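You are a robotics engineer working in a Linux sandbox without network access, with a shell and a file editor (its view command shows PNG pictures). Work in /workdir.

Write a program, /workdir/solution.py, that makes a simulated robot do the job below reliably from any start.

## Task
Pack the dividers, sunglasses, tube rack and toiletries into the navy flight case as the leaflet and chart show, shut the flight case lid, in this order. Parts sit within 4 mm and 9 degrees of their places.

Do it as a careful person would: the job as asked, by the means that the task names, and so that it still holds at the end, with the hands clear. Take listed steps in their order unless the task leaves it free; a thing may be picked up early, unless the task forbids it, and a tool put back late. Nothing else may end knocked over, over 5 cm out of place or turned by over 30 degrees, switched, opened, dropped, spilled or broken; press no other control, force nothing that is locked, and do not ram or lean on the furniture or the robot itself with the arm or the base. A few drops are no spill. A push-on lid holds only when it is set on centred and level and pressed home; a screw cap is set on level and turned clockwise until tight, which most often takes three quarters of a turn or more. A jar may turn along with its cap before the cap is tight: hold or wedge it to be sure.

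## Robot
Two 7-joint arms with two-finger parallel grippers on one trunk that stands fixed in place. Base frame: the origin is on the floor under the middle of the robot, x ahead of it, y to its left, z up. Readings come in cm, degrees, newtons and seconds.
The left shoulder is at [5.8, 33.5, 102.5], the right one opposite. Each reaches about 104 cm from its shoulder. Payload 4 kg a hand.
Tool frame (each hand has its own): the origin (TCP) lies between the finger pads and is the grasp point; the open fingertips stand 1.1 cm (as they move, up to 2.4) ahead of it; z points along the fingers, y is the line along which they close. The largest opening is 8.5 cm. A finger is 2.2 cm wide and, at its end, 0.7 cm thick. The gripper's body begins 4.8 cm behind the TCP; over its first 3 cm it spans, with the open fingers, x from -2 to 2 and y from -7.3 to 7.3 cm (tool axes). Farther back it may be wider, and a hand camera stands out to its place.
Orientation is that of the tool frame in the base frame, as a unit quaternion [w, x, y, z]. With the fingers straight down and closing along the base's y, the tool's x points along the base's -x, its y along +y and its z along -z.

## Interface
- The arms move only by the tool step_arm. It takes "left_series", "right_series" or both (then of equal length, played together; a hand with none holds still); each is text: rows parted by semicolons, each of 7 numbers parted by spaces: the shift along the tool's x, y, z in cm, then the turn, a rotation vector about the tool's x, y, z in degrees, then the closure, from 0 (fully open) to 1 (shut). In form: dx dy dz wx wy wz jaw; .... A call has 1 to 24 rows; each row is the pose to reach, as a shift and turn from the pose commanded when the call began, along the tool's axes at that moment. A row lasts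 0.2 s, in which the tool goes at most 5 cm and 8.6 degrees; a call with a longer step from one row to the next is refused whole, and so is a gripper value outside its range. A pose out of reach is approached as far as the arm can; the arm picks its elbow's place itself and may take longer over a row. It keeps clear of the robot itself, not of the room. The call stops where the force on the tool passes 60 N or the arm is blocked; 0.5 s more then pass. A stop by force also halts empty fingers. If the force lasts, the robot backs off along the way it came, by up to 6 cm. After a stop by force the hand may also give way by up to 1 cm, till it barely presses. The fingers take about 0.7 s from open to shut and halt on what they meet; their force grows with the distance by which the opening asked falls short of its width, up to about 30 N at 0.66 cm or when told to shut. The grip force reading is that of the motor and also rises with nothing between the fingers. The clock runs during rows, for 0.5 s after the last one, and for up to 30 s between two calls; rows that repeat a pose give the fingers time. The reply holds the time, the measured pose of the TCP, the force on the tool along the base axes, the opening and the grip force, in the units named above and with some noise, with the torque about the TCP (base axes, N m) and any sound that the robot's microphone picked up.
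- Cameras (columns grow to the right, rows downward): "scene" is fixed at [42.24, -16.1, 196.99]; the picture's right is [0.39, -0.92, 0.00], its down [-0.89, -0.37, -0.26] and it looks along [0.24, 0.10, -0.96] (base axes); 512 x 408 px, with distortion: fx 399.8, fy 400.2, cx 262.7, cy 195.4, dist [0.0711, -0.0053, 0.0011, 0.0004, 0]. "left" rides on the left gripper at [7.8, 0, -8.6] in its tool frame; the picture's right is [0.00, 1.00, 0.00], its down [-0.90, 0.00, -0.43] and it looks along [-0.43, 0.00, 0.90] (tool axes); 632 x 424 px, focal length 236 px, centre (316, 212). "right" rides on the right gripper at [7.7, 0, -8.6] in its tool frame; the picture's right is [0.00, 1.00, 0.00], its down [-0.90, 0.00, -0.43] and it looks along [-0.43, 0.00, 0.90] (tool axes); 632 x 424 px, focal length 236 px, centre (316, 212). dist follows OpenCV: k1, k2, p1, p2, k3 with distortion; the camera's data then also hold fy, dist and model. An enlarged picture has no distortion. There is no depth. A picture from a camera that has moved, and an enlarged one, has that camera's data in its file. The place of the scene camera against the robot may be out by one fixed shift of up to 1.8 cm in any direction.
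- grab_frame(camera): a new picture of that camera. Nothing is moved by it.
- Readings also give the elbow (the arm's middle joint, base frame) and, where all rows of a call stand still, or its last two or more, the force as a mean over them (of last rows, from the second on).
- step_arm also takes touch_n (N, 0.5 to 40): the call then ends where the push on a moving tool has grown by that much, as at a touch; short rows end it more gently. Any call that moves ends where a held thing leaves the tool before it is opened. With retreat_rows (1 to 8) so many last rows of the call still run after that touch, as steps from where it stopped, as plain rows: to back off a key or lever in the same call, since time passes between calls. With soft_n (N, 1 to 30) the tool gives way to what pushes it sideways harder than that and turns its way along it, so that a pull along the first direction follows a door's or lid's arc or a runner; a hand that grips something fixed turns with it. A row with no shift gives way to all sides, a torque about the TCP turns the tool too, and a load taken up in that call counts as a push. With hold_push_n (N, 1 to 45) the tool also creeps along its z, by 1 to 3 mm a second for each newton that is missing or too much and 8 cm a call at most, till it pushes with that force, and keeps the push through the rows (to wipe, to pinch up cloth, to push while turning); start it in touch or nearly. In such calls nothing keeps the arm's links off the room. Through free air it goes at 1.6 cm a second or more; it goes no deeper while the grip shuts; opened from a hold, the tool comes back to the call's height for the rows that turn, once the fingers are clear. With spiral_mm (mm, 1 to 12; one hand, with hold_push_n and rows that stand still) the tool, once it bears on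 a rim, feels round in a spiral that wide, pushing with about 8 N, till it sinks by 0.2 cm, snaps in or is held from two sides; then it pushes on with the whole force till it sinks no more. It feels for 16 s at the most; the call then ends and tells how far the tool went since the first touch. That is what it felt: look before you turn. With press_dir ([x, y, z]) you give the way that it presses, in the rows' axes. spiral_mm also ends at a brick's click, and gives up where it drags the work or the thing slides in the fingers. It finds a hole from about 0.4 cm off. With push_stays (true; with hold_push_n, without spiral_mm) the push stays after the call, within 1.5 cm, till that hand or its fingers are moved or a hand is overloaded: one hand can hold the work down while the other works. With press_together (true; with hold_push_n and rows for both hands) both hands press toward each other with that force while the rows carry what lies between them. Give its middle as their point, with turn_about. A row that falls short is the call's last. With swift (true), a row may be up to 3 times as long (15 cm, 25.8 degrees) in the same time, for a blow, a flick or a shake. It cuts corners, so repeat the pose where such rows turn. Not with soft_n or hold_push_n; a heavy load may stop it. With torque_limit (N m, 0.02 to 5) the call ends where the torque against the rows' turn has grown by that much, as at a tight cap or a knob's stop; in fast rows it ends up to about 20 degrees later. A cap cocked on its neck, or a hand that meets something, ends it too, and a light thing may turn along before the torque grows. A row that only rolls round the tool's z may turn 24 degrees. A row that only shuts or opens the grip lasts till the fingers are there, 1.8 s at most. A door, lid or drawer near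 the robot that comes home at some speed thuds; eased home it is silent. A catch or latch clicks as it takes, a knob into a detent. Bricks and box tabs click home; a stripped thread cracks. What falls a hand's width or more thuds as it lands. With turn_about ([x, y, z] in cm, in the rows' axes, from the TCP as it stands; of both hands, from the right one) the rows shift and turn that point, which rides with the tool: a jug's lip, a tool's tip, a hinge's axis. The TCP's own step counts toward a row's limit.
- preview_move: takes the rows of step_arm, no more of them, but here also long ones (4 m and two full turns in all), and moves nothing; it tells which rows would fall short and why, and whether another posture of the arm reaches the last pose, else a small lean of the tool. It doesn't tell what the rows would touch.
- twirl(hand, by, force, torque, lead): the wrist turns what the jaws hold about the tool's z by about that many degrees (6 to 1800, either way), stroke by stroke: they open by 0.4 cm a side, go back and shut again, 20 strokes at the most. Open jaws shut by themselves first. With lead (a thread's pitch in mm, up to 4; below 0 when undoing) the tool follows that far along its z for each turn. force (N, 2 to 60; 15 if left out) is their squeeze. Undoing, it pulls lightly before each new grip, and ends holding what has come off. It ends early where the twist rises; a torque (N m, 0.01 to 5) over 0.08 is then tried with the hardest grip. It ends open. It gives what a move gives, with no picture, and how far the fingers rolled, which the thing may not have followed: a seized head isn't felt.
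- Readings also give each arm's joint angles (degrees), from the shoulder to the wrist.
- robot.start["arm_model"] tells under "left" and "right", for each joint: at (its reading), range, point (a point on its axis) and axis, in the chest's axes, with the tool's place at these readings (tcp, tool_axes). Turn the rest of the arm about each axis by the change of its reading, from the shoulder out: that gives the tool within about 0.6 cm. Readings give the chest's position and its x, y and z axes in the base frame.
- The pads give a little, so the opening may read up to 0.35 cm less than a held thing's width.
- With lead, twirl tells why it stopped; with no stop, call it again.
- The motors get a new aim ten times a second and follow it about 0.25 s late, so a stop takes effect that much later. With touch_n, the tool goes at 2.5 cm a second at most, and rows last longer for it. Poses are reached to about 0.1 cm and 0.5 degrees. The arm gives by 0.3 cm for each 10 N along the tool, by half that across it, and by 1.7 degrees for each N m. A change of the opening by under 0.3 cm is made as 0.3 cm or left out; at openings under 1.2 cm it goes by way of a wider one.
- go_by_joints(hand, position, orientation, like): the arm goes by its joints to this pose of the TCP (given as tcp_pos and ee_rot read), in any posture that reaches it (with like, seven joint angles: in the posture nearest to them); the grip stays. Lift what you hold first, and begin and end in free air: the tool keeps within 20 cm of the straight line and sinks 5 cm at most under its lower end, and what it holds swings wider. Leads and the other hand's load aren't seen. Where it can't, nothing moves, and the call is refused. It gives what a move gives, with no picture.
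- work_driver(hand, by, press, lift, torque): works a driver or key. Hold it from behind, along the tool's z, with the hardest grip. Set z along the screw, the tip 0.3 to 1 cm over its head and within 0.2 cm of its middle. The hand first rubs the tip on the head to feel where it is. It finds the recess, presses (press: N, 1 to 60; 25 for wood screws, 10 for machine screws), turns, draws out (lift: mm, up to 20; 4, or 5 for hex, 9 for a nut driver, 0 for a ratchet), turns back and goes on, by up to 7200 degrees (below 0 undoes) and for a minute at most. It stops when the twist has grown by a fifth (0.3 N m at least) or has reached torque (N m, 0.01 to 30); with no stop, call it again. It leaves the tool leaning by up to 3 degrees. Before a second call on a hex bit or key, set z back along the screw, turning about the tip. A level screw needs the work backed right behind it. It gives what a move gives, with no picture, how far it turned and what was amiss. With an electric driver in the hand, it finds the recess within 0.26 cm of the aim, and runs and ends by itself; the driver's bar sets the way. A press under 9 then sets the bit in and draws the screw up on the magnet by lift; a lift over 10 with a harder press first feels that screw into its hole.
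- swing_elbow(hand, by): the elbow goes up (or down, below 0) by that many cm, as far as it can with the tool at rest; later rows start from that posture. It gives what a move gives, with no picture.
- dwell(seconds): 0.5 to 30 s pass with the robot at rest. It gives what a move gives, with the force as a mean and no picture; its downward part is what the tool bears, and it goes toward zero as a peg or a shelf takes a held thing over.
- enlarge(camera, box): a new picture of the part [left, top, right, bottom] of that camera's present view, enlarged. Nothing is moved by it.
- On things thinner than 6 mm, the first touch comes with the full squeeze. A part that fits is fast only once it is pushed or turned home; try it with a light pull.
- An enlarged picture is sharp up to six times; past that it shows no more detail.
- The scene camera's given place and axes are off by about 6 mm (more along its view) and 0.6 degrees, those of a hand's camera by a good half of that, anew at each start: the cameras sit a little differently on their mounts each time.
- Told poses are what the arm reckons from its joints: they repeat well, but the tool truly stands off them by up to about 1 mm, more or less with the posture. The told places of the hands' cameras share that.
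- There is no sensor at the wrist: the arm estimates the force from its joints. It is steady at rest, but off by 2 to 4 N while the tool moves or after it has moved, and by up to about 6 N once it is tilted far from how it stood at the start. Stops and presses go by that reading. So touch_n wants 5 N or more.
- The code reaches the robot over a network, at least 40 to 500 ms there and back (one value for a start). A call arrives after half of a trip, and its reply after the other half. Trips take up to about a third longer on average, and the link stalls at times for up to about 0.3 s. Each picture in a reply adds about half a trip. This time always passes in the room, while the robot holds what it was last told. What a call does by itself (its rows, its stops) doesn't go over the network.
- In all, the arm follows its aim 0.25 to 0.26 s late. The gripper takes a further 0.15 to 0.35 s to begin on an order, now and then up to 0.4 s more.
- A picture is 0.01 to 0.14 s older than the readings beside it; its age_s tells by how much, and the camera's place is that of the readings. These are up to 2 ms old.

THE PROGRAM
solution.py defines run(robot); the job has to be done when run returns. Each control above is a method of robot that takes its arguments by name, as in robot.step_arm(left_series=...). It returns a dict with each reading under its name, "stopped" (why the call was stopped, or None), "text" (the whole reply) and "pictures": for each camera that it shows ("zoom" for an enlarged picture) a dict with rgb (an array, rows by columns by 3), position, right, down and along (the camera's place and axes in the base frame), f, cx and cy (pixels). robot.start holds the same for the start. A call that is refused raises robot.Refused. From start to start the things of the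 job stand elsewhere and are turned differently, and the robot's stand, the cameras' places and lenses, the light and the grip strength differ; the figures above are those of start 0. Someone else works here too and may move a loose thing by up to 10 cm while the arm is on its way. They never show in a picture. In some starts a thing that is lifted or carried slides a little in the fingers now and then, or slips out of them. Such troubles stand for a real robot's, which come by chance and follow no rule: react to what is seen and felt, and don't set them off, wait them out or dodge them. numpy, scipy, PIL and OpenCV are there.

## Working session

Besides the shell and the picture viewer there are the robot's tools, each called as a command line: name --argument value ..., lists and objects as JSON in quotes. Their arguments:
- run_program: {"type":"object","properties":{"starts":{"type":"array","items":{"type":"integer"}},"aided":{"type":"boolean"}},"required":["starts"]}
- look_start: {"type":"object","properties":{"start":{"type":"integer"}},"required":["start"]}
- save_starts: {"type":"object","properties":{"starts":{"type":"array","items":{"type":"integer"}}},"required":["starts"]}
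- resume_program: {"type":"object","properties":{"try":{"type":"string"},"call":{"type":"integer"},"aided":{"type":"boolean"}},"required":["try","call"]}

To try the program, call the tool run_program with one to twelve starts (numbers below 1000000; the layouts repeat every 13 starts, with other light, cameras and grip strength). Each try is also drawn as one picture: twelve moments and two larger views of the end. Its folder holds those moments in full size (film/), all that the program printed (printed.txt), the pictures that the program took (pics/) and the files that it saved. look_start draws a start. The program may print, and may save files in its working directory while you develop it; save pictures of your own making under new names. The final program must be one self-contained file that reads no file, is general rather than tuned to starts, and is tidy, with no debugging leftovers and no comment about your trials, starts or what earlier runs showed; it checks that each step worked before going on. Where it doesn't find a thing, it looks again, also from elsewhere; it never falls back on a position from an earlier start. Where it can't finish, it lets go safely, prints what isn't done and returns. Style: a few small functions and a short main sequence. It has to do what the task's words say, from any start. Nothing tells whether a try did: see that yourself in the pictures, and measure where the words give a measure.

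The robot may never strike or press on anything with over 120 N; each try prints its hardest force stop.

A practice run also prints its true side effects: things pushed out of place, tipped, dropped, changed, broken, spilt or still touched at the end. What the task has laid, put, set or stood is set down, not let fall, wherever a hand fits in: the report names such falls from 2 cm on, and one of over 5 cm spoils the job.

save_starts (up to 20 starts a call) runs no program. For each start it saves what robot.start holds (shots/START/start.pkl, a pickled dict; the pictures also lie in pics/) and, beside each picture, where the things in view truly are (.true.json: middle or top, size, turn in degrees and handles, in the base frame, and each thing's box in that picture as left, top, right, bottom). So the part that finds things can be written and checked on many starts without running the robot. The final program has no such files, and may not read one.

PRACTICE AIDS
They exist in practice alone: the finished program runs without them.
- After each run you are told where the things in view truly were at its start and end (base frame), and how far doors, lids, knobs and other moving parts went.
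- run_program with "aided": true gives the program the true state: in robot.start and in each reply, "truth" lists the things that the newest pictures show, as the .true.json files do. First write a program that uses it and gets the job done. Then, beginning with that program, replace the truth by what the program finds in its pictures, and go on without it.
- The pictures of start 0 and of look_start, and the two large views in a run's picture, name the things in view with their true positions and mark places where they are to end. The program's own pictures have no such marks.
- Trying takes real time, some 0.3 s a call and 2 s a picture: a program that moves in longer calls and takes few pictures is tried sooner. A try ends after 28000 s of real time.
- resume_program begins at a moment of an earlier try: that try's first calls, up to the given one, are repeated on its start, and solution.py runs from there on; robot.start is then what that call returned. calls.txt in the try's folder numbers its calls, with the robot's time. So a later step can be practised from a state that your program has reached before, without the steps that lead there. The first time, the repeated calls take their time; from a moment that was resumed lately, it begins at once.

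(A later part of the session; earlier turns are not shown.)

```bash
cd /workdir/src; cat f_plan.py
```

```text
from e_arm import *
# ---------------------------------------------------------------- planning

STAND_OFF, DETOUR, PASSING = 7.0, 4.0, 11.0
TILTS = [s * tilt for tilt in (8, 16, 25, 35, 45, 55, 65, 75, 90, 110, 135, 160) for s in (1, -1)] + [0, 180]
HAND_POINTS = np.vstack([brick(-1.4, 1.4, -4.2, 4.2, -10, -6.2), brick(-5.8, 7.8, -1.3, 1.3, -10, -9), brick(-3, 3, -3, 3, -HAND, -10)])
MEETINGS = np.array([pose((58, y, 98), turn("z", yaw) @ turn("x", roll) @ turn("z", spin))
                     for y in (0, 12, -12) for yaw in range(0, 360, 30) for roll in range(0, 360, 30) for spin in (0, 90)])


class Grip:
    """A way to hold a part: the tool's pose in the part's frame, the width there, and how poor a hold it is.

    A grip may be askew to the part's faces; square is the one that comes of it if the part turns to suit the pads.
    """

    def __init__(self, tool, width, cost=0.0, square=None):
        self.tool, self.width, self.cost, self.square = tool, width, cost, square or self


def grip_spots(part):
    """(cost, middle of the pads' contact, turn of a hand that comes from above and closes along y, width, most lean, most twist)"""
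    top, plain, sideways = part.shape.corners[:, 2].max(), np.eye(3), turn("z", 90)
    front, behind = turn("x", 90), turn("x", -90)
    if part.kind == "divider":
        return ([(cost, (x, 0, 2.6), plain, 1.1, 36, 0) for cost, x in ((0, 0), (0.8, 3), (0.8, -3))]
                + [(1, (x, y, 1.5), axes, 3.0, 12, 24) for x in (0, 4, -4) for y, axes in ((-0.5, front), (0.5, behind))])
    if part.kind == "sunglasses":
        return ([(0.3 * abs(x), (x, -0.025, z), plain, 2.05, 36, 0) for x, z in ((0, 4.15), (3.2, 4.15), (-3.2, 3.2))]
                + [(1.6, (x, -0.025, 4.55), plain, 2.05, 24, 0) for x in (3.2, -3.2)]
                + [(1, (x, -0.75, 0.9), plain, 0.6, 12, 0) for x in (2.5, -2.5)]
                + [(1, (x, y, 2.5), axes, 5.0, 12, 24) for x in (3.39, -3.39) for y, axes in ((-0.5, front), (0.0, behind))]
                + [(y + 0.4 * s, (s * 4.38, y, 1.43), behind @ turn("z", s * 55.6), 0.55, 6, 0) for s in (1, -1) for y in (0.8, 1.1, 1.3)])
    if part.kind == "rack":
        return ([(0, (0, 0, 3.0), plain, 0.72, 0, 0), (0.4, (0, 0, 3.5), plain, 0.72, 0, 20), (2, (0, 0, 3.4), sideways, 4.0, 0, 20)]
                + [(3, (x, y, 0.75), turn("z", yaw) @ front, 1.5, 6, 0) for x, y, yaw in ((0, -4, 0), (8.2, 0, 90))])
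    if part.kind == "tube":
        return ([(0, (0, 0, top - 1.6), plain, 1.2, 0, 30), (1, (0, 0, top - 3.6), sideways, 2.9, 0, 0), (2, (0, 0.6, top - 3.6), sideways, 2.9, 0, 12)]
                + [(2.5, turn("z", yaw) @ [0.5, 0, 1.1], turn("z", yaw), 2.36, 0, 0) for yaw in range(0, 180, 15)])
    if part.kind == "bottle":
        radius, neck = part.shape.body[1, 4, 0], 2 * part.shape.body[0, 4, 2]
        heights = [(0, top - 1.2, 1.2)] if radius == 1.2 else [(0, neck - 1.3, 1.2), (0.5, top - 0.6, radius)]
        return [(cost + x, (x, 0, z), plain, 2 * radius, 0, 0) for cost, z, radius in heights + [(2.5, 1.3, 1.2)] for x in (0, 0.55)]
    x, y = 2 * part.shape.corners[:, :2].max(0)
    return [(cost, (0, 0, z), axes, width, 0, 0) for cost, z in ((0, top - 0.7), (0.3, top - 0.2), (0.9, top + 0.2), (2, 0.7))
            for axes, width in [(plain, y)] + [(sideways, x)] * (part.kind == "plug")]


@lru_cache(None)
def grips(part):
    """All the grips on a part: each spot with the hand tilted about its closing line, and somewhat askew.

    A hand that leans far over sunglasses goes deeper, so that its higher pad still meets their temples.
    """
    out, sink = [], 0.02 * (part.kind == "sunglasses")
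    for cost, point, axes, width, lean, twist in grip_spots(part):
        skews = [(abs(a) / (8 if lean > 12 else 4) + abs(b) / 14, sink * abs(a) * (abs(a) > 12), axes @ turn("z", b) @ turn("x", a))
                 for a in range(-lean, lean + 1, 6) for b in range(-twist, twist + 1, max(twist // 2, 1)) if a or b]
        for tilt, roll in itertools.product(TILTS, (0, 180) if part.twin == 360 else (0,)):
            hand = pose(axes=tool_axes(tilt, 0, roll)) @ pose((0.9 - fingertip(width)) * UP)
            blind = not part.long and np.hypot(*(pose(point, axes) @ hand @ CAMERA)[:2, 3]) < 4
            square = Grip(pose(point, axes) @ hand, width, cost + 0.8 * blind)
            out += [square] + [Grip(pose(point - deeper * UP, skew) @ hand, width + deeper, square.cost + extra, square) for extra, deeper, skew in skews]
    return out


def eases(part):
    """(cost, pose against its place) in which a part may be let go: it may lean or be turned a little, or be just short."""
    turns = {"divider": ("x", 2, -2, 3, -3), "sunglasses": ("x", 3, -3, 6, -6), "tube": ("z", 3, -3)}.get(part.kind, "x")
    shorts = {"sunglasses": (0.4, 0.8, 1.2), "plug": (0.3, 0.6), "pot": (0.3, 0.6)}.get(part.kind, ())
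    return [(2 * bool(angle) + abs(angle) / 2 + 2.5 * short, raised(turned(np.eye(4), UP, turn(turns[0], angle)), short))
            for angle in (0, *turns[1:]) for short in (0, *shorts)]


def strain(side, tools, level=0.0, spare=0.0):
    """How awkward tool poses are for an arm over a table at some level, if it is to have some reach to spare."""
    lowest = tools[..., 2, 3] + (tools[..., 2, :3] @ HAND_POINTS.T).min(-1)
    tilt, length = np.degrees(np.arccos(np.clip(-tools[..., 2, 2], -1, 1))), stretch(side, tools) + spare
    return np.where((length < 73.0) & (tilt < 105) & (lowest > level), (tilt / 50) ** 2 + (0.4 + 2 * spare) * np.maximum(length - 71, 0), NEVER)


def pick_cost(side, grip, tool, own, obstacles, give):
    """(cost, (where to start from, tool pose, opening)) for the way in and the first lift, if the obstacles give way by so much."""
    gap = min(clearance(side, tool, grip.width, obstacles) + give, 1.2)
    if gap < 0.1 or gaps(moved(tool, hand_body(round(min(grip.width + 3.5, JAWS), 1))), own).min() < -0.5 or posture(side, lifted(side, tool, 3)) is None:
        return NEVER, None
    for start in (backed(tool, STAND_OFF), lifted(side, tool, STAND_OFF)):
        best = 0.1, None
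        if clearance(side, start, grip.width + 0.9, obstacles) > 0.6:
            for opening in sorted({round(min(grip.width + extra, JAWS), 1) for extra in (0.6, 1.0, 1.5, 2.3, 3.5)}):
                hands = np.concatenate([moved(T, hand_body(opening)) for T in [tool] + between(tool, start, 3)])
                play, around = gaps(hands, own).min(), min(gaps(hands, obstacles).min() + give, gap)
                if around < best[0] - 0.05:
                    break
                room = min(around, play + 0.3 * (play > 0.1)) + 0.05 * min(play, 1)
                best = max(best, (room, (start, tool, opening)), key=lambda option: option[0])
        if best[1]:
            return 2.5 * (1.25 - best[0]) ** 2, best[1]
    return NEVER, None


def eased(part, width):
    """The opening at which the fingers come off a part; a tube gets wider toward its crimp."""
    return 4.2 if part.kind == "tube" and width > 2 else width + 0.6


def put_cost(side, tool, opening, obstacles, entry):
    """The cost of the way down from the height of entry, and out again."""
    gap = clearance(side, tool, opening, obstacles)
    if gap > -0.4:
        gap = min(gap, clearance(side, raised(tool, entry + 0.4), opening, obstacles), clearance(side, lifted(side, tool, entry + 3), opening, obstacles))
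    return 4 * max(0.7 - gap, 0) ** 2 if gap > -0.4 else NEVER


class Planner:
    """Works out how the hands can bring a part from where it is to a goal or, without a goal, to a free spot.

    A place is "here", "goal" or the number of a stage: an upright pose on the bare table, to take the part afresh.
    The joints are those of the arm that holds the part already, if one does; it should not have to wind far.
    """

    def __init__(self, part, goal, obstacles, level, stages, joints):
        self.part, self.obstacles, self.level, self.grips, self.joints = part, obstacles, level, grips(part), joints
        self.held = [grip if part.kind == "sunglasses" else grip.square for grip in self.grips]
        self.failures = part.failures + [apply(part.pose, spot) for spot in part.misses]
        self.places, self.stages = {"here": part.pose, "goal": goal, **dict(enumerate(stages))}, len(stages)
        self.least, self.take, self.put, self.carry, self.pass_on = map(lru_cache(None), (self.least, self.take, self.put, self.carry, self.pass_on))

    def options(self, side, some, at):
        """Costs and tool poses for some grips on the part at a place: a row for each way in which it may be there."""
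        costs, ways = zip(*(eases(self.part) if at == "goal" else [(0.0, np.eye(4))]))
        if self.places[at] is None:
            return np.full((1, len(some)), NEVER), [[None]]
        tools = (self.places[at] @ self.part.twins[:, None] @ np.array(ways)).reshape(-1, 1, 4, 4) @ np.array([grip.tool for grip in some])
        failed = sum(np.maximum(2 - 1.7 * np.linalg.norm(tools[..., :3, 3] - spot, axis=-1), 0) for spot in self.failures)
        return np.tile(costs, len(self.part.twins))[:, None] + failed + strain(side, tools, self.level, 0.4 * (at == "goal")), tools

    def least(self, side, at, taking):
        """For each grip, the least that it can cost at a place."""
        return self.options(side, self.grips if taking else self.held, at)[0].min(0)

    def take(self, side, grip, at):
        """(cost, (where to start from, tool pose, opening)) for taking the part."""
        costs, tools = self.options(side, [grip], at)
        own, goal = moved(self.places[at], self.part.shape.body), self.places["goal"]
        give = 0.25 if at == "here" and goal is not None and self.part.error(goal)[0] < 2 else 0
        return cheapest(zip(costs[:, 0], tools), lambda tool: pick_cost(side, grip, tool[0], own, self.obstacles[side], give))

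    def put(self, side, grip, at):
        """(cost, tool pose) for setting the part down."""
        def examine(tool):
            cost = put_cost(side, tool, eased(self.part, grip.width), self.obstacles[side], ENTRY[self.part.kind] if at == "goal" else 0.5)
            if cost < NEVER and side in self.joints:
                cost += 0.003 * max(abs(posture(side, tool) - self.joints[side]).max() - 90, 0)
            return cost, tool

        costs, tools = self.options(side, [grip], at)
        return cheapest(zip(costs[:, 0], tools), lambda row: examine(row[0]))

    def carry(self, start, end):
        """(cost, (side, grip)) for bringing the part from one place to another in a single hold."""
        def examine(item):
            side, grip, held, least = item
            if self.put(side, held, end)[0] == NEVER if end == "goal" else self.take(side, grip, start)[0] == NEVER:
                return NEVER, None
            return self.take(side, grip, start)[0] + self.put(side, held, end)[0] - least, (side, grip)

        return cheapest([(grip.cost + least, (side, grip, held, least)) for side in SIDES for grip, held, least
                         in zip(self.grips, self.held, self.least(side, start, True) + self.least(side, end, False))], examine, 16, 0.4)

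    def stage(self, first_leg):
        """(cost, stage) for going by way of the table, where first_leg(stage) is the cost of getting there."""
        best = NEVER, None
        for at in range(self.stages):
            cost = first_leg(at) + DETOUR
            if cost < best[0]:
                best = min(best, (cost + (0 if self.places["goal"] is None else self.carry(at, "goal")[0]), at), key=lambda option: option[0])
            if best[0] < DETOUR + 4 + 0.4 * at:
                break
        return best

    def deliver(self, side, grip):
        """(cost, where to set the part down) from a hold."""
        direct = self.put(side, grip, "goal")[0], "goal"
        return direct if direct[0] < DETOUR + 2 else min(direct, self.stage(lambda at: self.put(side, grip, at)[0]), key=lambda option: option[0])

    def pass_on(self, side, grip):
        """(cost, (the other hand's grip, the part's pose in the air)) for passing the part to the other hand."""
        other, giver = OTHER[side], moved(grip.tool, hand_body(round(min(grip.width + 1.0, JAWS), 1)))

        def meet(T, taken):
            if clearance(side, T @ grip.tool, grip.width, self.obstacles[side]) < 2:
                return NEVER, None
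            obstacles = np.concatenate([self.obstacles[None], arm_chain(side, posture(side, T @ grip.tool))[1]])
            return (0 if min(clearance(other, backed(T @ taken.tool, back), JAWS, obstacles) for back in (0, STAND_OFF)) > 2 else NEVER), T

        def examine(item):
            taken, least = item
            gap = min(gaps(moved(backed(taken.tool, back), hand_body(round(taken.width + 2.0, 1))), giver).min() for back in (0, 3, STAND_OFF))
            if gap < 0.4:
                return NEVER, None
            cost, meeting = cheapest(zip(strain(side, MEETINGS @ grip.tool) + strain(other, MEETINGS @ taken.tool), MEETINGS), lambda T: meet(T, taken))
            return (NEVER, None) if meeting is None else (max(2.5 - gap, 0) + 0.3 * cost + self.deliver(other, taken)[0] - least, (taken, meeting))

        takers = [Grip(twin @ one.tool, one.width, one.cost) for twin in self.part.twins[::len(self.part.twins) // 7 + 1]
                  for one in self.grips if one.square is one and one.tool[2, 2] < -0.5]
        least = np.minimum(self.options(other, takers, "goal")[0].min(0), DETOUR)
        return cheapest([(taken.cost + cost, (taken, cost)) for taken, cost in zip(takers, least)], examine, 14, 3)

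    def first_hold(self):
        """The hand and the grip to begin with, or None."""
        def by_other_hand(item):
            side, grip, least = item
            cost = self.take(side, grip, "here")[0] - least
            return (cost if cost == NEVER or self.pass_on(side, grip.square)[1] else NEVER), (side, grip)

        cost, hold = self.carry("here", "goal")
        if cost > DETOUR + 4:
            staged, at = self.stage(lambda at: self.carry("here", at)[0])
            cost, hold = (staged, self.carry("here", at)[1]) if staged < cost else (cost, hold)
        takes = [(PASSING + grip.cost + least, (side, grip, least)) for side in SIDES for grip, least in zip(self.grips, self.least(side, "here", True))]
        return cheapest(takes, by_other_hand, cost, 0.8)[1] or hold
```

```bash
cd /workdir/src; cat g_bench.py
```

```text
from f_plan import *
# ---------------------------------------------------------------- the work place

STATIONS = [(50, 8, 102, 30, 0, 0), (60, 18, 102, 10, 0, 80), (72, 30, 106, 28, -10, -20), (66, 46, 100, 35, -70, -80), (50, 38, 102, 30, 0, 0)]
TILES = [(0, 0, 316, 212), (316, 0, 632, 212), (0, 190, 316, 402), (316, 190, 632, 402)]


def station(side, x, y, z, tilt, heading, roll):
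    """A tool pose given for the left arm, mirrored for the right one."""
    s = SIDES[side]
    return pose((x, s * y, z), tool_axes(tilt, s * heading, s * roll))


class Bench:
    """The robot's arms and all that is known of the table."""

    def __init__(self, robot):
        readings = dict(robot.start)
        self.arms = {side: Arm(robot, side, readings) for side in SIDES}
        self.case, self.lid, self.lid_angle = Placed(None, case_shape()), Placed(None, lid_shape()), LID_OPEN
        self.holes, self.parts, self.packed, self.tours = Placed(None, rack_shape(True)), packing_list(), [], 0
        self.walls = np.concatenate([block(40, 150, -99, 99, 0, 90), block(79, 150, -99, 99, 0, 100)])
        self.level, self.boards, self.floor, self.bare = None, NOTHING, None, None

    @property
    def to_pack(self):
        return [part for part in self.parts if part not in self.packed]

    def holder(self, part):
        return self.holes if part.kind in ("tube", "bottle") else self.case

    def goal(self, part):
        return self.holder(part).pose @ part.place

    def settle(self):
        """Lets the lid, the rack's holes and the packed parts follow the case."""
        self.lid.pose, self.holes.pose = lid_pose(self.case.pose, self.lid_angle), self.case.pose @ pose(RACK_PLACE)
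        for part in (part for part in self.parts if part in self.packed):
            part.pose = self.goal(part)

    def things(self, *without):
        parts = [self.holes if part.kind == "rack" and part in self.packed else part for part in self.parts if part not in without]
        return np.concatenate([self.boards, bodies([thing for thing in [self.case, self.lid] + parts if thing not in without])])

    def obstacles(self, arm, *without):
        return np.concatenate([self.walls, self.things(arm.load, *without), self.arms[OTHER[arm.side]].body])

    def rest(self, side):
        """Where an idle hand waits, with its camera on the case."""
        y = 0 if self.case.pose is None else np.clip(self.case.pose[1, 3], -10, 10)
        return shifted(station(side, 46, 32, 102, 55, -50, -50), [0, y, 0])

    def travel(self, arm, target):
        arm.travel(target, self.obstacles(arm), [station(arm.side, 55, y, 104, 25, 0, 0) for y in (30, 5)])

    def park(self, arm):
        if apart(arm.tool, self.rest(arm.side))[0] > 2:
            self.travel(arm, self.rest(arm.side))
        if arm.opening:
            arm.set_jaws(0)

    def look(self, points):
        """A close view of these points from each camera that has them before it."""
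        views = []
        for side, arm in self.arms.items():
            local = apply(inv(arm.tool @ arm.mount.pose), points.mean(0))
            if (abs(local[:2]) * FOCAL < local[2] * FIELD / 2).all():
                views += arm.pictures([arm.frame(points)], self.arms[OTHER[side]].body)
        return views

    def tour(self):
        """Views of the whole table, taken by each empty hand in turn, and from other places each time."""
        views, aside = [], turn("z", 140 * self.tours + 120) @ [5.0 * bool(self.tours), 0, 0]
        self.tours += 1
        for arm in sorted(self.arms.values(), key=lambda arm: arm.tool[0, 3], reverse=True):
            self.park(arm)
        for side, arm in self.arms.items():
            own = []
            for T in (station(side, *place) for place in STATIONS):
                with suppress(Trouble):
                    self.travel(arm, T if clearance(side, shifted(T, aside), 0, self.obstacles(arm)) < 2 else shifted(T, aside))
                own += arm.pictures(TILES, self.arms[OTHER[side]].body)
            arm.mount.wood = wood_shade(own)
            self.park(arm)
            views += own + arm.pictures(TILES[:2] + [(200, 70, 432, 226)], self.arms[OTHER[side]].body)
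        return views

    def refine(self, parts, views):
        """Fits the case, these parts and the cameras' places to all the views together; tells how well the case fits."""
        free = springs(self.case, FLAT)
        for arm in self.arms.values():
            free |= springs(arm.mount, [0.03 if self.packed else 0.37] * 6)
        for view in views:
            free |= springs(view.stand, [0.04] * 3 + [0.05] * 3)
        for part in parts:
            free |= springs(part, LOOSE)
        seen = fit([self.case] + parts, views, free, (0.5, 0.4, 0.3, 0.2, 0.1, 0.1), self.things(self.case, *parts))
        self.level = self.case.pose[2, 3]
        self.settle()
        note('refine',seen[self.case][0],self.case.pose[:3,3])
        return seen[self.case][0]

    def find_case(self, views):
        """Finds the case with its open lid, and by it how the cameras sit on the hands."""
        votes = Votes(views, (40, -50, 66), (105, 50, 106), 1.2, NOTHING)
        matches = votes.matches(open_case_shape(), [pose((0, 0, z), turn("z", yaw)) for z in np.arange(68, 80, 1.2) for yaw in range(-60, 61, 6)])
        results = []
        for _, T in matches[:3]:
            self.case.pose = T
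            seen = fit([self.case], views[::2] + views[1::4], springs(self.case, FLAT), (1.5, 1.2, 1.0, 0.7, 0.5, 0.3), NOTHING)
            results.append((seen[self.case][0], self.case.pose))
        self.case.pose = max(results, key=lambda result: result[0])[1]
        self.settle()
        if self.refine([], views) < 0.4:
            raise Trouble("the open case is not to be seen")

    def find_lid(self, views):
        """Measures how far the lid is open; tells whether it was seen."""
        for angles, wanted in (([self.lid_angle], 0.35), (range(0, 106, 4), 0.25)):
            guesses = [(1, lid_pose(self.case.pose, angle)) for angle in angles]
            quality, T = best_fits(self.lid.shape, guesses, views, self.things(self.lid), [0.05, 0.05, 0.05, 0.01, 3, 0.01], 99, 0, self.case.pose @ HINGE)[0]
            note('lid',quality,rotvec((inv(self.case.pose) @ T)[:3, :3])[1],DEBUG('lid',[Placed(T,self.lid.shape)],views[:2],self.case.body))
            if quality > wanted:
                self.lid_angle = rotvec((inv(self.case.pose) @ T)[:3, :3])[1]
                self.settle()
                return True
        return False

    def review(self, views):
        """Forgets the parts that are not where they were, and notes whether the one in hand last is in its place."""
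        for part in self.to_pack[:1]:
            if part.pose is None and self.tours > 1:
                part.pose = self.goal(part)
        for part in (part for part in self.parts if part.pose is not None):
            quality, length = fit([part], views, springs(part, LOOSE), COARSE[2:], self.things(part))[part]
            note('  review',part.name,quality,length,part.error(self.goal(part)) if part in self.packed else '') if part in self.packed or quality<WELL_SEEN[part.kind] else 0
            if part not in self.packed:
                part.pose = part.pose if quality > WELL_SEEN[part.kind] else None
            elif quality < 0.12 and length > 60:
                self.packed.remove(part)
                part.pose = None
            elif quality > WELL_SEEN[part.kind] and (part.error(self.goal(part)) > [0.5, 10]).any():
                self.packed.remove(part)
        self.settle()

    def likenesses(self, part, matches, views, count, wanted):
        """(quality, pose) of the good fits that collide with nothing known; where the best matches give none, it goes on to those elsewhere."""
        shape, others = part.shape, self.things()
        for _ in range(4):
            fits = best_fits(shape, matches, views, others, LOOSE, count)
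            upright = [(quality, stood(T, shape, self.level)) for quality, T in fits if abs(T[2, 2]) > 0.95]
            fits += best_fits(shape, upright, views, others, LOOSE, 5, reaches=COARSE[2:])
            if good := [(quality, T) for quality, T in fits if quality > wanted and gaps(moved(T, shape.body), others).min() > -0.8]:
                return good
            matches = [(score, T) for score, T in matches if np.linalg.norm((T - matches[0][1]) @ [*shape.centre, 1]) > 9]
        return []

    def find_parts(self, views, upset, doubt):
        """Searches the views for the parts whose poses are not known, and takes the clearest finds first."""
        lost = [part for part in self.parts if part.pose is None]
        votes = Votes(views, (44, -62, self.level + 0.2), (104, 58, self.level + 9.5), 0.4, self.things())
        found = []
        for shape, part in {part.shape: part for part in lost}.items():
            matches, wanted = votes.matches(shape, part.stances(self.level, upset)), WELL_SEEN[part.kind] + doubt
            found += [(quality - wanted, shape, T) for quality, T in self.likenesses(part, matches, views, (16 if part.long else 8) + 12 * upset, wanted)]
        for margin, shape, T in sorted(found, key=lambda result: -result[0] - 0.04 * (result[2][2, 2] > 0.9)):
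            part = next((part for part in lost if part.shape is shape and part.pose is None), None)
            if part and gaps(moved(T, shape.body), self.things()).min() > -0.8:
                part.pose, part.tumbled = T, upset > 0
                note('  found',part.name,upset,margin+WELL_SEEN[part.kind]+doubt,apply(T,shape.centre),T[2,:3]) if self.tours>1 or upset or T[2,2]<.95 else 0

    def floor_votes(self, views):
        return Votes(views, (44, -66, self.level + 0.2), (112, 66, self.level + 0.5), 0.4, self.things())

    def map_table(self, views):
        """Notes what else the hands have to keep clear of, and where the table is bare but for the parts."""
        votes = self.floor_votes(views)
        self.walls = np.concatenate([block(40, 150, -99, 99, 0, self.level), block(0, 150, -99, -61, 0, self.level + 15), find_tray(votes)])
        standing = [part for part in self.to_pack if part.pose is not None and outline(part)[:, 2].min() < self.level + 0.3]
        self.floor, self.bare = votes, cv2.medianBlur(votes.floor("wood", "shade"), 5) | cv2.dilate(votes.covered(standing), np.ones((7, 7)))

    def survey(self):
        """Looks the table over and brings all poses up to date."""
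        views = self.tour()
        DEBUG('survey',[],views,NOTHING)
        if self.case.pose is None or (self.lid_angle > 30 and self.refine([], views) < 0.35):
            self.find_case(views)
        if not len(self.boards):
            self.boards = find_boards(self.floor_votes(views))
        self.find_lid(views[::3])
        self.review(views)
        if self.tours == 1:
            self.find_parts(views, 0, 0)
            self.refine([part for part in self.parts if part.pose is not None], views)
        for upset, doubt in ((1, 0.08), (2, 0)):
            if any(part.pose is None for part in self.parts):
                self.find_parts(views, upset, doubt)
        self.map_table(views)
        note('missing',[p.name for p in self.parts if p.pose is None])

    def stages(self, part):
        """Upright poses for a part at five places on the bare table, the handiest first."""
        free = self.bare & ~self.floor.covered([other for other in self.parts if other is not part and other.pose is not None])
        room = cv2.distanceTransform(np.pad(free, 1), cv2.DIST_L2, 5)[1:-1, 1:-1] * self.floor.step
        cells = np.argwhere(room > 2.5)[::7]
        spots, others, found = self.floor.places(cells), self.things(part), []
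        worth = np.minimum(room[tuple(cells.T)], 4 + part.shape.radius) - 0.12 * np.hypot(2 * (spots[:, 0] - 64), spots[:, 1] - self.case.pose[1, 3])
        for spot in spots[np.argsort(-worth)]:
            if len(found) < 5 and all(np.linalg.norm(spot - poses[0][:2, 3]) > 8 for poses in found):
                poses = [pose([*spot, self.level], turn("z", yaw)) for yaw in range(0, part.twin or 1, 45)]
                poses = [T for T in poses if room[tuple(self.floor.cells(outline(part, T)).T)].min() > 0.8
                         and gaps(moved(T, part.shape.body), others).min() > 1]
                found += [poses] * bool(poses)
        return [T for poses in found for T in poses]

    def planner(self, part, packing, lid_angle=None, without=None):
        """A planner for a part, which may brush past the sunglasses and dividers that stand loose beside it.

        It may suppose that the lid stands at another angle, or that another part is gone.
        """
        soft = [other for other in self.to_pack if other.kind in ("divider", "sunglasses") and other not in (part, without)]
        lid = self.lid.body if lid_angle is None else moved(lid_pose(self.case.pose, lid_angle), self.lid.shape.body)
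        slim = bodies(soft)
        slim[:, 4, 1] = np.maximum(slim[:, 4, 1] - 0.25, 0.05)
        fixed = np.concatenate([self.walls, self.things(part, self.lid, without, *soft), lid, slim])
        obstacles = {side: np.concatenate([fixed, moved(self.rest(OTHER[side]), hand_body(0.0))]) for side in SIDES}
        joints = {side: arm.read("joint angles") for side, arm in self.arms.items() if arm.load is part}
        return Planner(part, self.goal(part) if packing else None, obstacles | {None: fixed}, self.level, self.stages(part), joints)
```

```bash
cd /workdir/src; cat a_geometry.py; cat d_parts.py
```

```text
"""Packs the flight case as its leaflet and chart show, then shuts the lid.

Lengths are in cm and angles in degrees; a pose is a 4 x 4 matrix. Things are found by their
colours in the hand cameras' pictures and measured by fitting their shapes to the edges there.
"""
import itertools
from contextlib import suppress
from functools import cached_property, lru_cache

import cv2
import numpy as np
from scipy.linalg import block_diag
from scipy.sparse.csgraph import dijkstra
from scipy.spatial import ConvexHull
from scipy.spatial.transform import Rotation


class Trouble(Exception):
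    """A step did not go as it should."""


# ---------------------------------------------------------------- geometry

UP, NEVER = np.array([0.0, 0.0, 1.0]), float("inf")


def turn(axis, degrees):
    c, s = np.cos(np.radians(degrees)), np.sin(np.radians(degrees))
    return np.array({"x": [[1, 0, 0], [0, c, -s], [0, s, c]], "y": [[c, 0, s], [0, 1, 0], [-s, 0, c]],
                     "z": [[c, -s, 0], [s, c, 0], [0, 0, 1]]}[axis])


def pose(place=(0, 0, 0), axes=np.eye(3)):
    T = np.eye(4)
    T[:3, :3], T[:3, 3] = axes, place
    return T


def inv(T):
    return pose(-T[:3, 3] @ T[:3, :3], T[:3, :3].T)


def apply(T, points):
    return np.asarray(points) @ T[:3, :3].T + T[:3, 3]


def shifted(T, by):
    return pose(by) @ T


def raised(T, by):
    return shifted(T, by * UP)


def unit(v):
    return v / (np.linalg.norm(v, axis=-1, keepdims=True) + 1e-12)


def cross(a, b):
    return a[..., [1, 2, 0]] * b[..., [2, 0, 1]] - a[..., [2, 0, 1]] * b[..., [1, 2, 0]]


def rotvec(axes):
    return Rotation.from_matrix(axes).as_rotvec(degrees=True)


def nudged(T, step):
    """T shifted by step[:3] and turned about its own origin by the rotation vector step[3:]."""
    return pose(T[:3, 3] + step[:3], Rotation.from_rotvec(step[3:], degrees=True).as_matrix() @ T[:3, :3])


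def offset(T, to):
    """The step that nudges T to the other pose."""
    return np.r_[to[:3, 3] - T[:3, 3], rotvec(to[:3, :3] @ T[:3, :3].T)]


def apart(T, to):
    """Distance and angle between two poses."""
    return np.linalg.norm(offset(T, to).reshape(2, 3), axis=1)


def between(T, to, count):
    step = offset(T, to)
    return [nudged(T, step * k / count) for k in range(1, count + 1)]


def turned(T, point, axes):
    """T turned about a point of its own frame."""
    return T @ pose(point - axes @ point, axes)


def cheapest(candidates, examine, bound=NEVER, slack=0.1):
    """Of candidates (least cost, item) the cheapest within some slack, where examine(item) gives (further cost, result)."""
    best = None
    for cost, item in sorted((candidate for candidate in candidates if candidate[0] < bound), key=lambda candidate: candidate[0]):
        if cost >= bound - slack * (best is not None):
            break
        further, result = examine(item)
        if cost + further < bound:
            bound, best = cost + further, result
    return (NEVER if best is None else bound), best


def shortest_path(costs, further):
    """The cheapest path from the first node to the last, or None; further(a, b) adds to a step's cost and is asked only where it matters."""
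    known = np.zeros(costs.shape, bool)
    while True:
        before, path = dijkstra(costs, indices=0, return_predecessors=True)[1], [len(costs) - 1]
        while path[0] > 0:
            path.insert(0, before[path[0]])
        if path[0] < 0:
            return None
        step = next((step for step in zip(path, path[1:]) if not known[step]), None)
        if step is None:
            return path
        costs[step], known[step] = costs[step] + further(*step), True


# A block is a box or a cylinder about its z, as five rows: three axes, centre, half sizes.
# A cylinder's second half size is 0. A body is an array of blocks.
NOTHING = np.zeros((0, 5, 3))


def block(x0, x1, y0, y1, z0, z1):
    low, high = np.array([x0, y0, z0]), np.array([x1, y1, z1])
    return np.vstack([np.eye(3), (low + high) / 2, abs(high - low) / 2])[None]


def drum(radius, z0, z1):
    return block(-radius, radius, 0, 0, z0, z1)


def along(section, start, end, beyond=0.0):
    """A block's section, drawn out from one point to another with its x kept as near to x as may be."""
    start, end = np.array(start, float), np.array(end, float)
    z = unit(end - start)
    y = unit(cross(z, np.array([1, 1e-6, 0])))
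    half = [*section[0, 4, :2], np.linalg.norm(end - start) / 2 + beyond]
    return np.array([[cross(y, z), y, z, (start + end) / 2, half]])


def moved(T, body):
    out = body.copy()
    out[:, :4] = body[:, :4] @ T[:3, :3].T
    out[:, 3] += T[:3, 3]
    return out


def extent(body, lines):
    """How far each block reaches from its centre along each of its lines."""
    c, half = abs(lines @ body[:, :3].transpose(0, 2, 1)), body[:, None, 4]
    across = np.where(half[..., 1] == 0, half[..., 0] * np.hypot(c[..., 0], c[..., 1]), (c * half)[..., :2].sum(-1))
    return across + c[..., 2] * half[..., 2]


def gaps(body, others, far=3.0):
    """The gap from each block of a body to the nearest of the others; below 0 they overlap."""
    out = np.full(len(body), far)
    half = np.where(others[:, 4] == 0, others[:, 4, :1], others[:, 4])
    local = np.einsum("jab,ijb->ija", others[:, :3], body[:, None, 3] - others[:, 3])
    rough = np.linalg.norm(np.maximum(abs(local) - half, 0), axis=2) - np.linalg.norm(body[:, 4], axis=1)[:, None]
    i, j = np.nonzero(rough < far)
    a, b = body[i], others[j]
    way = (b[:, 3] - a[:, 3])[:, None]
    crossed = cross(a[:, :3, None], b[:, None, :3]).reshape(-1, 9, 3)
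    radial = [cross(c[:, 2:3], cross(way, c[:, 2:3])) for c in (a, b)]
    lines = unit(np.concatenate([a[:, :3], b[:, :3], unit(crossed + 1e-6), *radial], 1) + 1e-9)
    np.minimum.at(out, i, (abs((lines * way).sum(2)) - extent(a, lines) - extent(b, lines)).max(1))
    return out


def first_hit(eye, rays, body, grown=0.0):
    """In lengths of each ray, how far from the eye it meets a block of the body."""
    half = (np.where(body[:, 4] == 0, body[:, 4, :1], body[:, 4]) + grown).T[:, :, None]
    start = np.einsum("jab,jb->aj", body[:, :3], eye - body[:, 3])[:, :, None]
    slope = 1 / (body[:, :3].transpose(1, 0, 2) @ rays.T + 1e-9)
    middle, spread = -start * slope, half * abs(slope)
    enter, leave = (middle - spread).max(0), (middle + spread).min(0)
    return np.where((enter < leave) & (enter > 0), enter, 1e3).min(0, initial=1e3)


# ---------------------------------------------------------------- the robot's shape and reach

SIDES, OTHER = {"left": 1, "right": -1}, {"left": "right", "right": "left"}
UPPER_ARM, FOREARM, HAND, JAWS = 42.08, 31.43, 30.95, 8.5
JOINT_SIGNS = {"left": np.array([-1, 1, 1, 1, 1, 1, 1]), "right": np.array([1, 1, -1, 1, -1, 1, -1])}
JOINT_LIMITS = np.array([160, 115, 160, 138, 135, 109, 155])
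FLANGE = np.diag([-1.0, -1.0, 1.0])
CAMERA = pose([7.7, 0, -8.6], turn("y", -25.5) @ turn("z", 90))
FOCAL, FIELD = 236.0, np.array([632.0, 424.0])


def shoulder(side):
    return np.array([6.0, 33.0 * SIDES[side], 102.48])


def fingertip(width):
    """How far ahead of the TCP the fingers end at this opening."""
    return np.sqrt(5.75 ** 2 - (width / 2 - 0.55) ** 2) - 3.3


@lru_cache(None)
def hand_body(width):
    """The hand in its tool frame; its first two blocks are the pads."""
    y, z = width / 2, fingertip(width)
    swing = np.radians(40.05 - 7.4) - np.arcsin((y - 0.55) / 5.75)
    crank = 3.06 + 3.18 * np.cos(swing), -8.35 + 3.18 * np.sin(swing)
    body = [block(-1.1, 1.1, s * y, s * (y + 0.73), z - 3.75, z) for s in (1, -1)]
    for s in (1, -1):
        body += [block(-0.75, 0.75, s * (y + 0.5), s * (y + 1.1), z - 2.0, z - 0.6),
                 block(-0.75, 0.75, s * (y + 0.5), s * (y + 1.36), z - 4.5, z - 2.0),
                 along(block(-1.95, 1.95, -0.6, 0.6, 0, 1), (0, s * 1.32, -7.75), (0, s * (y + 0.77), z - 4.45), 0.6),
                 along(block(-1.4, 1.4, -0.6, 0.6, 0, 1), (0, s * crank[0], crank[1]), (0, s * (y + 2.57), z - 5.1), 0.6),
                 block(-1.4, 1.4, s * (y + 0.5), s * (y + 2.6), z - 6.0, z - 4.1)]
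    body += [block(-1.6, 1.6, -2.4, 2.4, -7, -4.8), block(-1.6, 1.6, -4.3, 4.3, -10, -6.2), drum(3.8, -15, -9.8),
             drum(4.2, -HAND, -15), block(3, 7.8, -4.6, 4.6, -18.5, -14.6), block(-5.8, -3, -1.7, 1.7, -12.1, -8.3),
             moved(CAMERA, block(-1.3, 1.3, -1.3, 1.3, -2.7, -0.3))]
    return np.concatenate(body)


def tool_axes(tilt, heading, roll):
    """Fingers tilted from straight down toward a heading, with the camera's side toward the heading roll."""
    return turn("z", heading) @ turn("y", -tilt) @ turn("z", roll - heading) @ np.diag([1.0, -1.0, -1.0])


def arm_chain(side, joints):
    """The tool's pose and the forearm's body at these joint angles."""
    q = joints * JOINT_SIGNS[side]
    upper = turn("z", q[0]) @ turn("y", q[1])
    fore = upper @ turn("z", q[2]) @ turn("y", q[3])
    tool = fore @ turn("z", q[4]) @ turn("y", q[5]) @ turn("z", q[6]) @ FLANGE
    elbow = shoulder(side) + UPPER_ARM * upper[:, 2]
    wrist = elbow + FOREARM * fore[:, 2]
    hinge = (fore @ turn("z", q[4]))[:, 1]
    links = [along(drum(5.0, 0, 1), elbow, wrist, 3.0), along(drum(4.0, 0, 1), wrist - 5.5 * hinge, wrist + 5.5 * hinge)]
    return pose(wrist + HAND * tool[:, 2], tool), np.concatenate(links)


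def stretch(side, T):
    return np.linalg.norm(T[..., :3, 3] - HAND * T[..., :3, 2] - shoulder(side), axis=-1)


def posture(side, T):
    """Joint angles for a tool pose with the elbow up and a little outward, or None."""
    reach = T[:3, 3] - HAND * T[:3, 2] - shoulder(side)
    length = np.linalg.norm(reach)
    if not 28 < length < 73.1:
        return None
    line = reach / length
    foot = (UPPER_ARM ** 2 - FOREARM ** 2 + length ** 2) / (2 * length)
    up = unit(UP - line * line[2])
    out = cross(up, line) * SIDES[side]
    for swing in np.radians([25, 40, 12, 55]):
        elbow = line * foot + np.sqrt(UPPER_ARM ** 2 - foot ** 2) * (np.cos(swing) * up + np.sin(swing) * out)
        q, frame = [], np.eye(3)
        for link in (elbow, reach - elbow, T[:3, 2]):
            x, y, z = unit(link) @ frame
            q += [np.degrees(np.arctan2(y, x)), np.degrees(np.arctan2(np.hypot(x, y), z))]
            frame = frame @ turn("z", q[-2]) @ turn("y", q[-1])
        roll = frame.T @ T[:3, :3] @ FLANGE
        q = np.r_[q, np.degrees(np.arctan2(roll[1, 0], roll[0, 0]))]
        if abs(q[4]) > 120:
            q = (q * [1, 1, 1, 1, 1, -1, 1] + [180, 180, 180, 180, 0, 180, 0]) % 360 - 180
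        if (abs(q) < JOINT_LIMITS).all() and abs(q[5]) > 10:
            return q * JOINT_SIGNS[side]
    return None


def clearance(side, tool, width, obstacles, load=NOTHING):
    """The least gap between the obstacles and the hand with its forearm and load; -9 out of reach."""
    joints = posture(side, tool)
    if joints is None:
        return -9.0
    body = moved(tool, np.concatenate([hand_body(round(width, 1)), load]))
    return min(gaps(body, obstacles).min(), gaps(arm_chain(side, joints)[1], obstacles).min() - 0.7)


def lifted(side, tool, by):
    """The tool raised, and drawn in toward the shoulder as far as its reach demands."""
    tool = raised(tool, by)
    inward = unit((shoulder(side) - tool[:3, 3]) * [1, 1, 0])
    while stretch(side, tool) > 72.8:
        tool = shifted(tool, 0.25 * inward)
    return tool


def backed(tool, by):
    return tool @ pose(-by * UP)
from c_vision import *
# ---------------------------------------------------------------- the things to pack

# For each kind of part: how deep it goes into its holder, and how well its edges must be met to count as seen.
ENTRY = {"divider": 3.4, "sunglasses": 3.4, "rack": 3.4, "tube": 1.5, "bottle": 1.5, "plug": 0.9, "pot": 0.9}
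WELL_SEEN = {"divider": 0.4, "sunglasses": 0.48, "rack": 0.6, "tube": 0.35, "bottle": 0.4, "plug": 0.38, "pot": 0.3}
COARSE, FINE = (0.7, 0.5, 0.3, 0.3, 0.2, 0.1), (0.25, 0.2, 0.15, 0.1, 0.1, 0.06)
SNUG, LOOSE, FLAT = [0.1, 0.06, 0.1, 1.2, 1.5, 1.2], [1, 1, 0.3, 3, 3, 10], [2, 2, 2, 0.01, 0.01, 8]


class Part(Placed):
    """A thing to pack. Its place is given in its holder, the case or the rack; turns about its z by twin look alike.

    Its play is how it may shift and turn between the pads, against which a divider lies flat.
    Its failures are the places of the TCP where setting it down did not work; its misses, in its own frame, where taking it did not.
    """

    def __init__(self, name, kind, shape, place, yaw=0.0, twin=360):
        super().__init__(None, shape)
        self.name, self.kind, self.twin = name, kind, twin
        self.place = pose(place, turn("z", yaw))
        self.twins = np.array([pose(axes=turn("z", yaw)) for yaw in range(0, 360, twin or 12)])
        self.play = np.multiply(SNUG, [1, 1, 1, 0.04 if kind == "divider" else 1, 1, 1])
        self.long, self.tumbled, self.failures, self.misses = kind in ("divider", "sunglasses", "rack"), False, [], []

    def error(self, T):
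        """By what distance and angle the part is off a pose, but for turns that look alike."""
        angle = min(apart(self.pose, twin)[1] for twin in T @ self.twins)
        if not self.twin:
            angle = np.degrees(np.arccos(np.clip(self.pose[:3, 2] @ T[:3, 2], -1, 1)))
        return np.array([np.linalg.norm(apply(self.pose, self.shape.centre) - apply(T, self.shape.centre)), angle])

    def stances(self, level, upset):
        """How it may rest over the origin: as laid out (upset 0), fallen over (1), or aslant and on top of things (2)."""
        rolls = range(0, 360, 30) if upset == 2 else [0, 60, 90, 120, 180, 240, 270, 300] if self.kind == "sunglasses" else [0, 90, 180, 270] if upset else [0]
        pitches = [0, 20, -20] if upset == 2 else [0, 90, -90] if upset and self.kind == "plug" else [0]
        rises = np.arange(0.1, 5.5, 0.7) if upset == 2 else (0.1, 0.65)
        out = []
        for roll, pitch in itertools.product(rolls, pitches):
            rest = pose(axes=turn("y", pitch) @ turn("x", roll)) @ pose(-self.shape.centre)
            low = apply(rest, self.shape.corners)[:, 2].min()
            yaws = np.arange(0, 360 if roll or pitch else self.twin or 1, min(40 / self.shape.radius, 15))
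            out += [pose((level + rise - low) * UP, turn("z", yaw)) @ rest for yaw in yaws for rise in rises]
        return out


def packing_list():
    """The parts in the leaflet's order, with their places as the chart shows them."""
    divider = divider_shape()
    parts = [Part("divider", "divider", divider, (x, 5.2, FLOOR), -90, 180) for x in SLOTS]
    parts += [Part(f"{colour} sunglasses", "sunglasses", sunglasses_shape(colour, roundness), (x, 5.2, FLOOR), -90)
              for colour, roundness, x in (("white", 0.8, 7.95), ("green", 0.98, 4.35), ("yellow", 0.665, 0.75))]
    parts.append(Part("tube rack", "rack", rack_shape(), RACK_PLACE, 0, 180))
    tubes = {"sun cream": ("orange", "white", 8.7), "night cream": ("purple", "plum", 8.1),
             "foot cream": ("leaf", "moss", 8.7), "face wash": ("pink", "white", 8.1)}
    bottles = {"hand gel": ("blue", "white", 2.14, 5.8, 0.9, 7.4), "perfume": ("black", "gold", 1.61, 4.5, 1.2, 7.2),
               "lip balm": ("red", "red", 1.44, 3.5, 1.2, 6.4), "eye drops": ("white", "teal", 1.5, 4.12, 0.78, 6.0)}
    parts += [Part(name, "tube", tube_shape(*look), (*hole, 0), 90, 180) for (name, look), hole in zip(tubes.items(), HOLES)]
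    parts += [Part(name, "bottle", bottle_shape(*look), (*hole, 0), 0, 0) for (name, look), hole in zip(bottles.items(), HOLES[4:])]
    return parts + [Part("plug", "plug", plug_shape(), (-6.1, 0, FLOOR)),
                    Part("earplug pot", "pot", pot_shape("yellow", "yellow", "yellow", 1.6, 3.0), (-6.1, 5.2, FLOOR), 0, 0),
                    Part("mint tin", "pot", pot_shape("steel", "mint", "grey", 2.0, 2.6), (-6.1, 10.4, FLOOR), 0, 0)]


def bodies(things):
    return np.concatenate([NOTHING] + [thing.body for thing in things if thing.pose is not None])


def stood(T, shape, level):
    """The pose that a shape has if it stands upright on the table where it is."""
    return pose([*apply(T, shape.centre)[:2], level], turn("z", np.degrees(np.arctan2(T[1, 0], T[0, 0]))))


def lettering(pot, views, others):
    """1 if the views show lettering on the pot's top, -1 if they show it plain, 0 if they do not show it."""
    points = apply(pot.pose, lathe(*((radius, 2 * pot.shape.centre[2]) for radius in (0.25, 0.45, 0.65, 0.85))))
    signs = [0]
    for view in views:
        eye, pixels = view.camera[:3, 3], view.project(points)[0]
        clear = first_hit(eye, points - eye, np.concatenate([view.hands, others]), 0.2) > 1
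        if unit(eye - points[0]) @ pot.pose[:3, 2] > 0.3 and view.holds(pixels).all() and clear.all():
            low, high = np.percentile(view.rgb[tuple(pixels.astype(int).T[::-1])][:, 0], (5, 95))
            signs.append(1 if low < 0.75 * high else -1)
    return max(signs) or min(signs)


def best_fits(shape, matches, views, others, leeway, count, spread=1.0, frame=None, also={}, reaches=COARSE):
    """Fits the shape to the edges from each of the best distinct matches; gives (quality, pose), best first."""
    def fitted(T, rounds):
        thing, before = Placed(T, shape), [placed.pose for placed in also]
        quality = fit([thing], views, springs(thing, leeway, frame) | also, rounds, others)[thing][0]
        for placed, where in zip(also, before):
            placed.pose = where
        return quality, thing.pose

    def alike(T, other):
        return np.linalg.norm(apply(T, shape.centre) - apply(other, shape.centre)) < 1.5 * spread and apart(T, other)[1] < 25 * spread

    def distinct(ranked, most):
        kept = []
        for score, T in ranked:
            if len(kept) < most and score >= 0.35 * ranked[0][0] and not any(alike(T, other) for other in kept):
                kept.append(T)
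        return kept

    rough = sorted((fitted(T, reaches[:3]) for T in distinct(matches, count)), key=lambda result: -result[0])
    return sorted((fitted(T, reaches) for T in distinct(rough, 5)), key=lambda result: -result[0])
```

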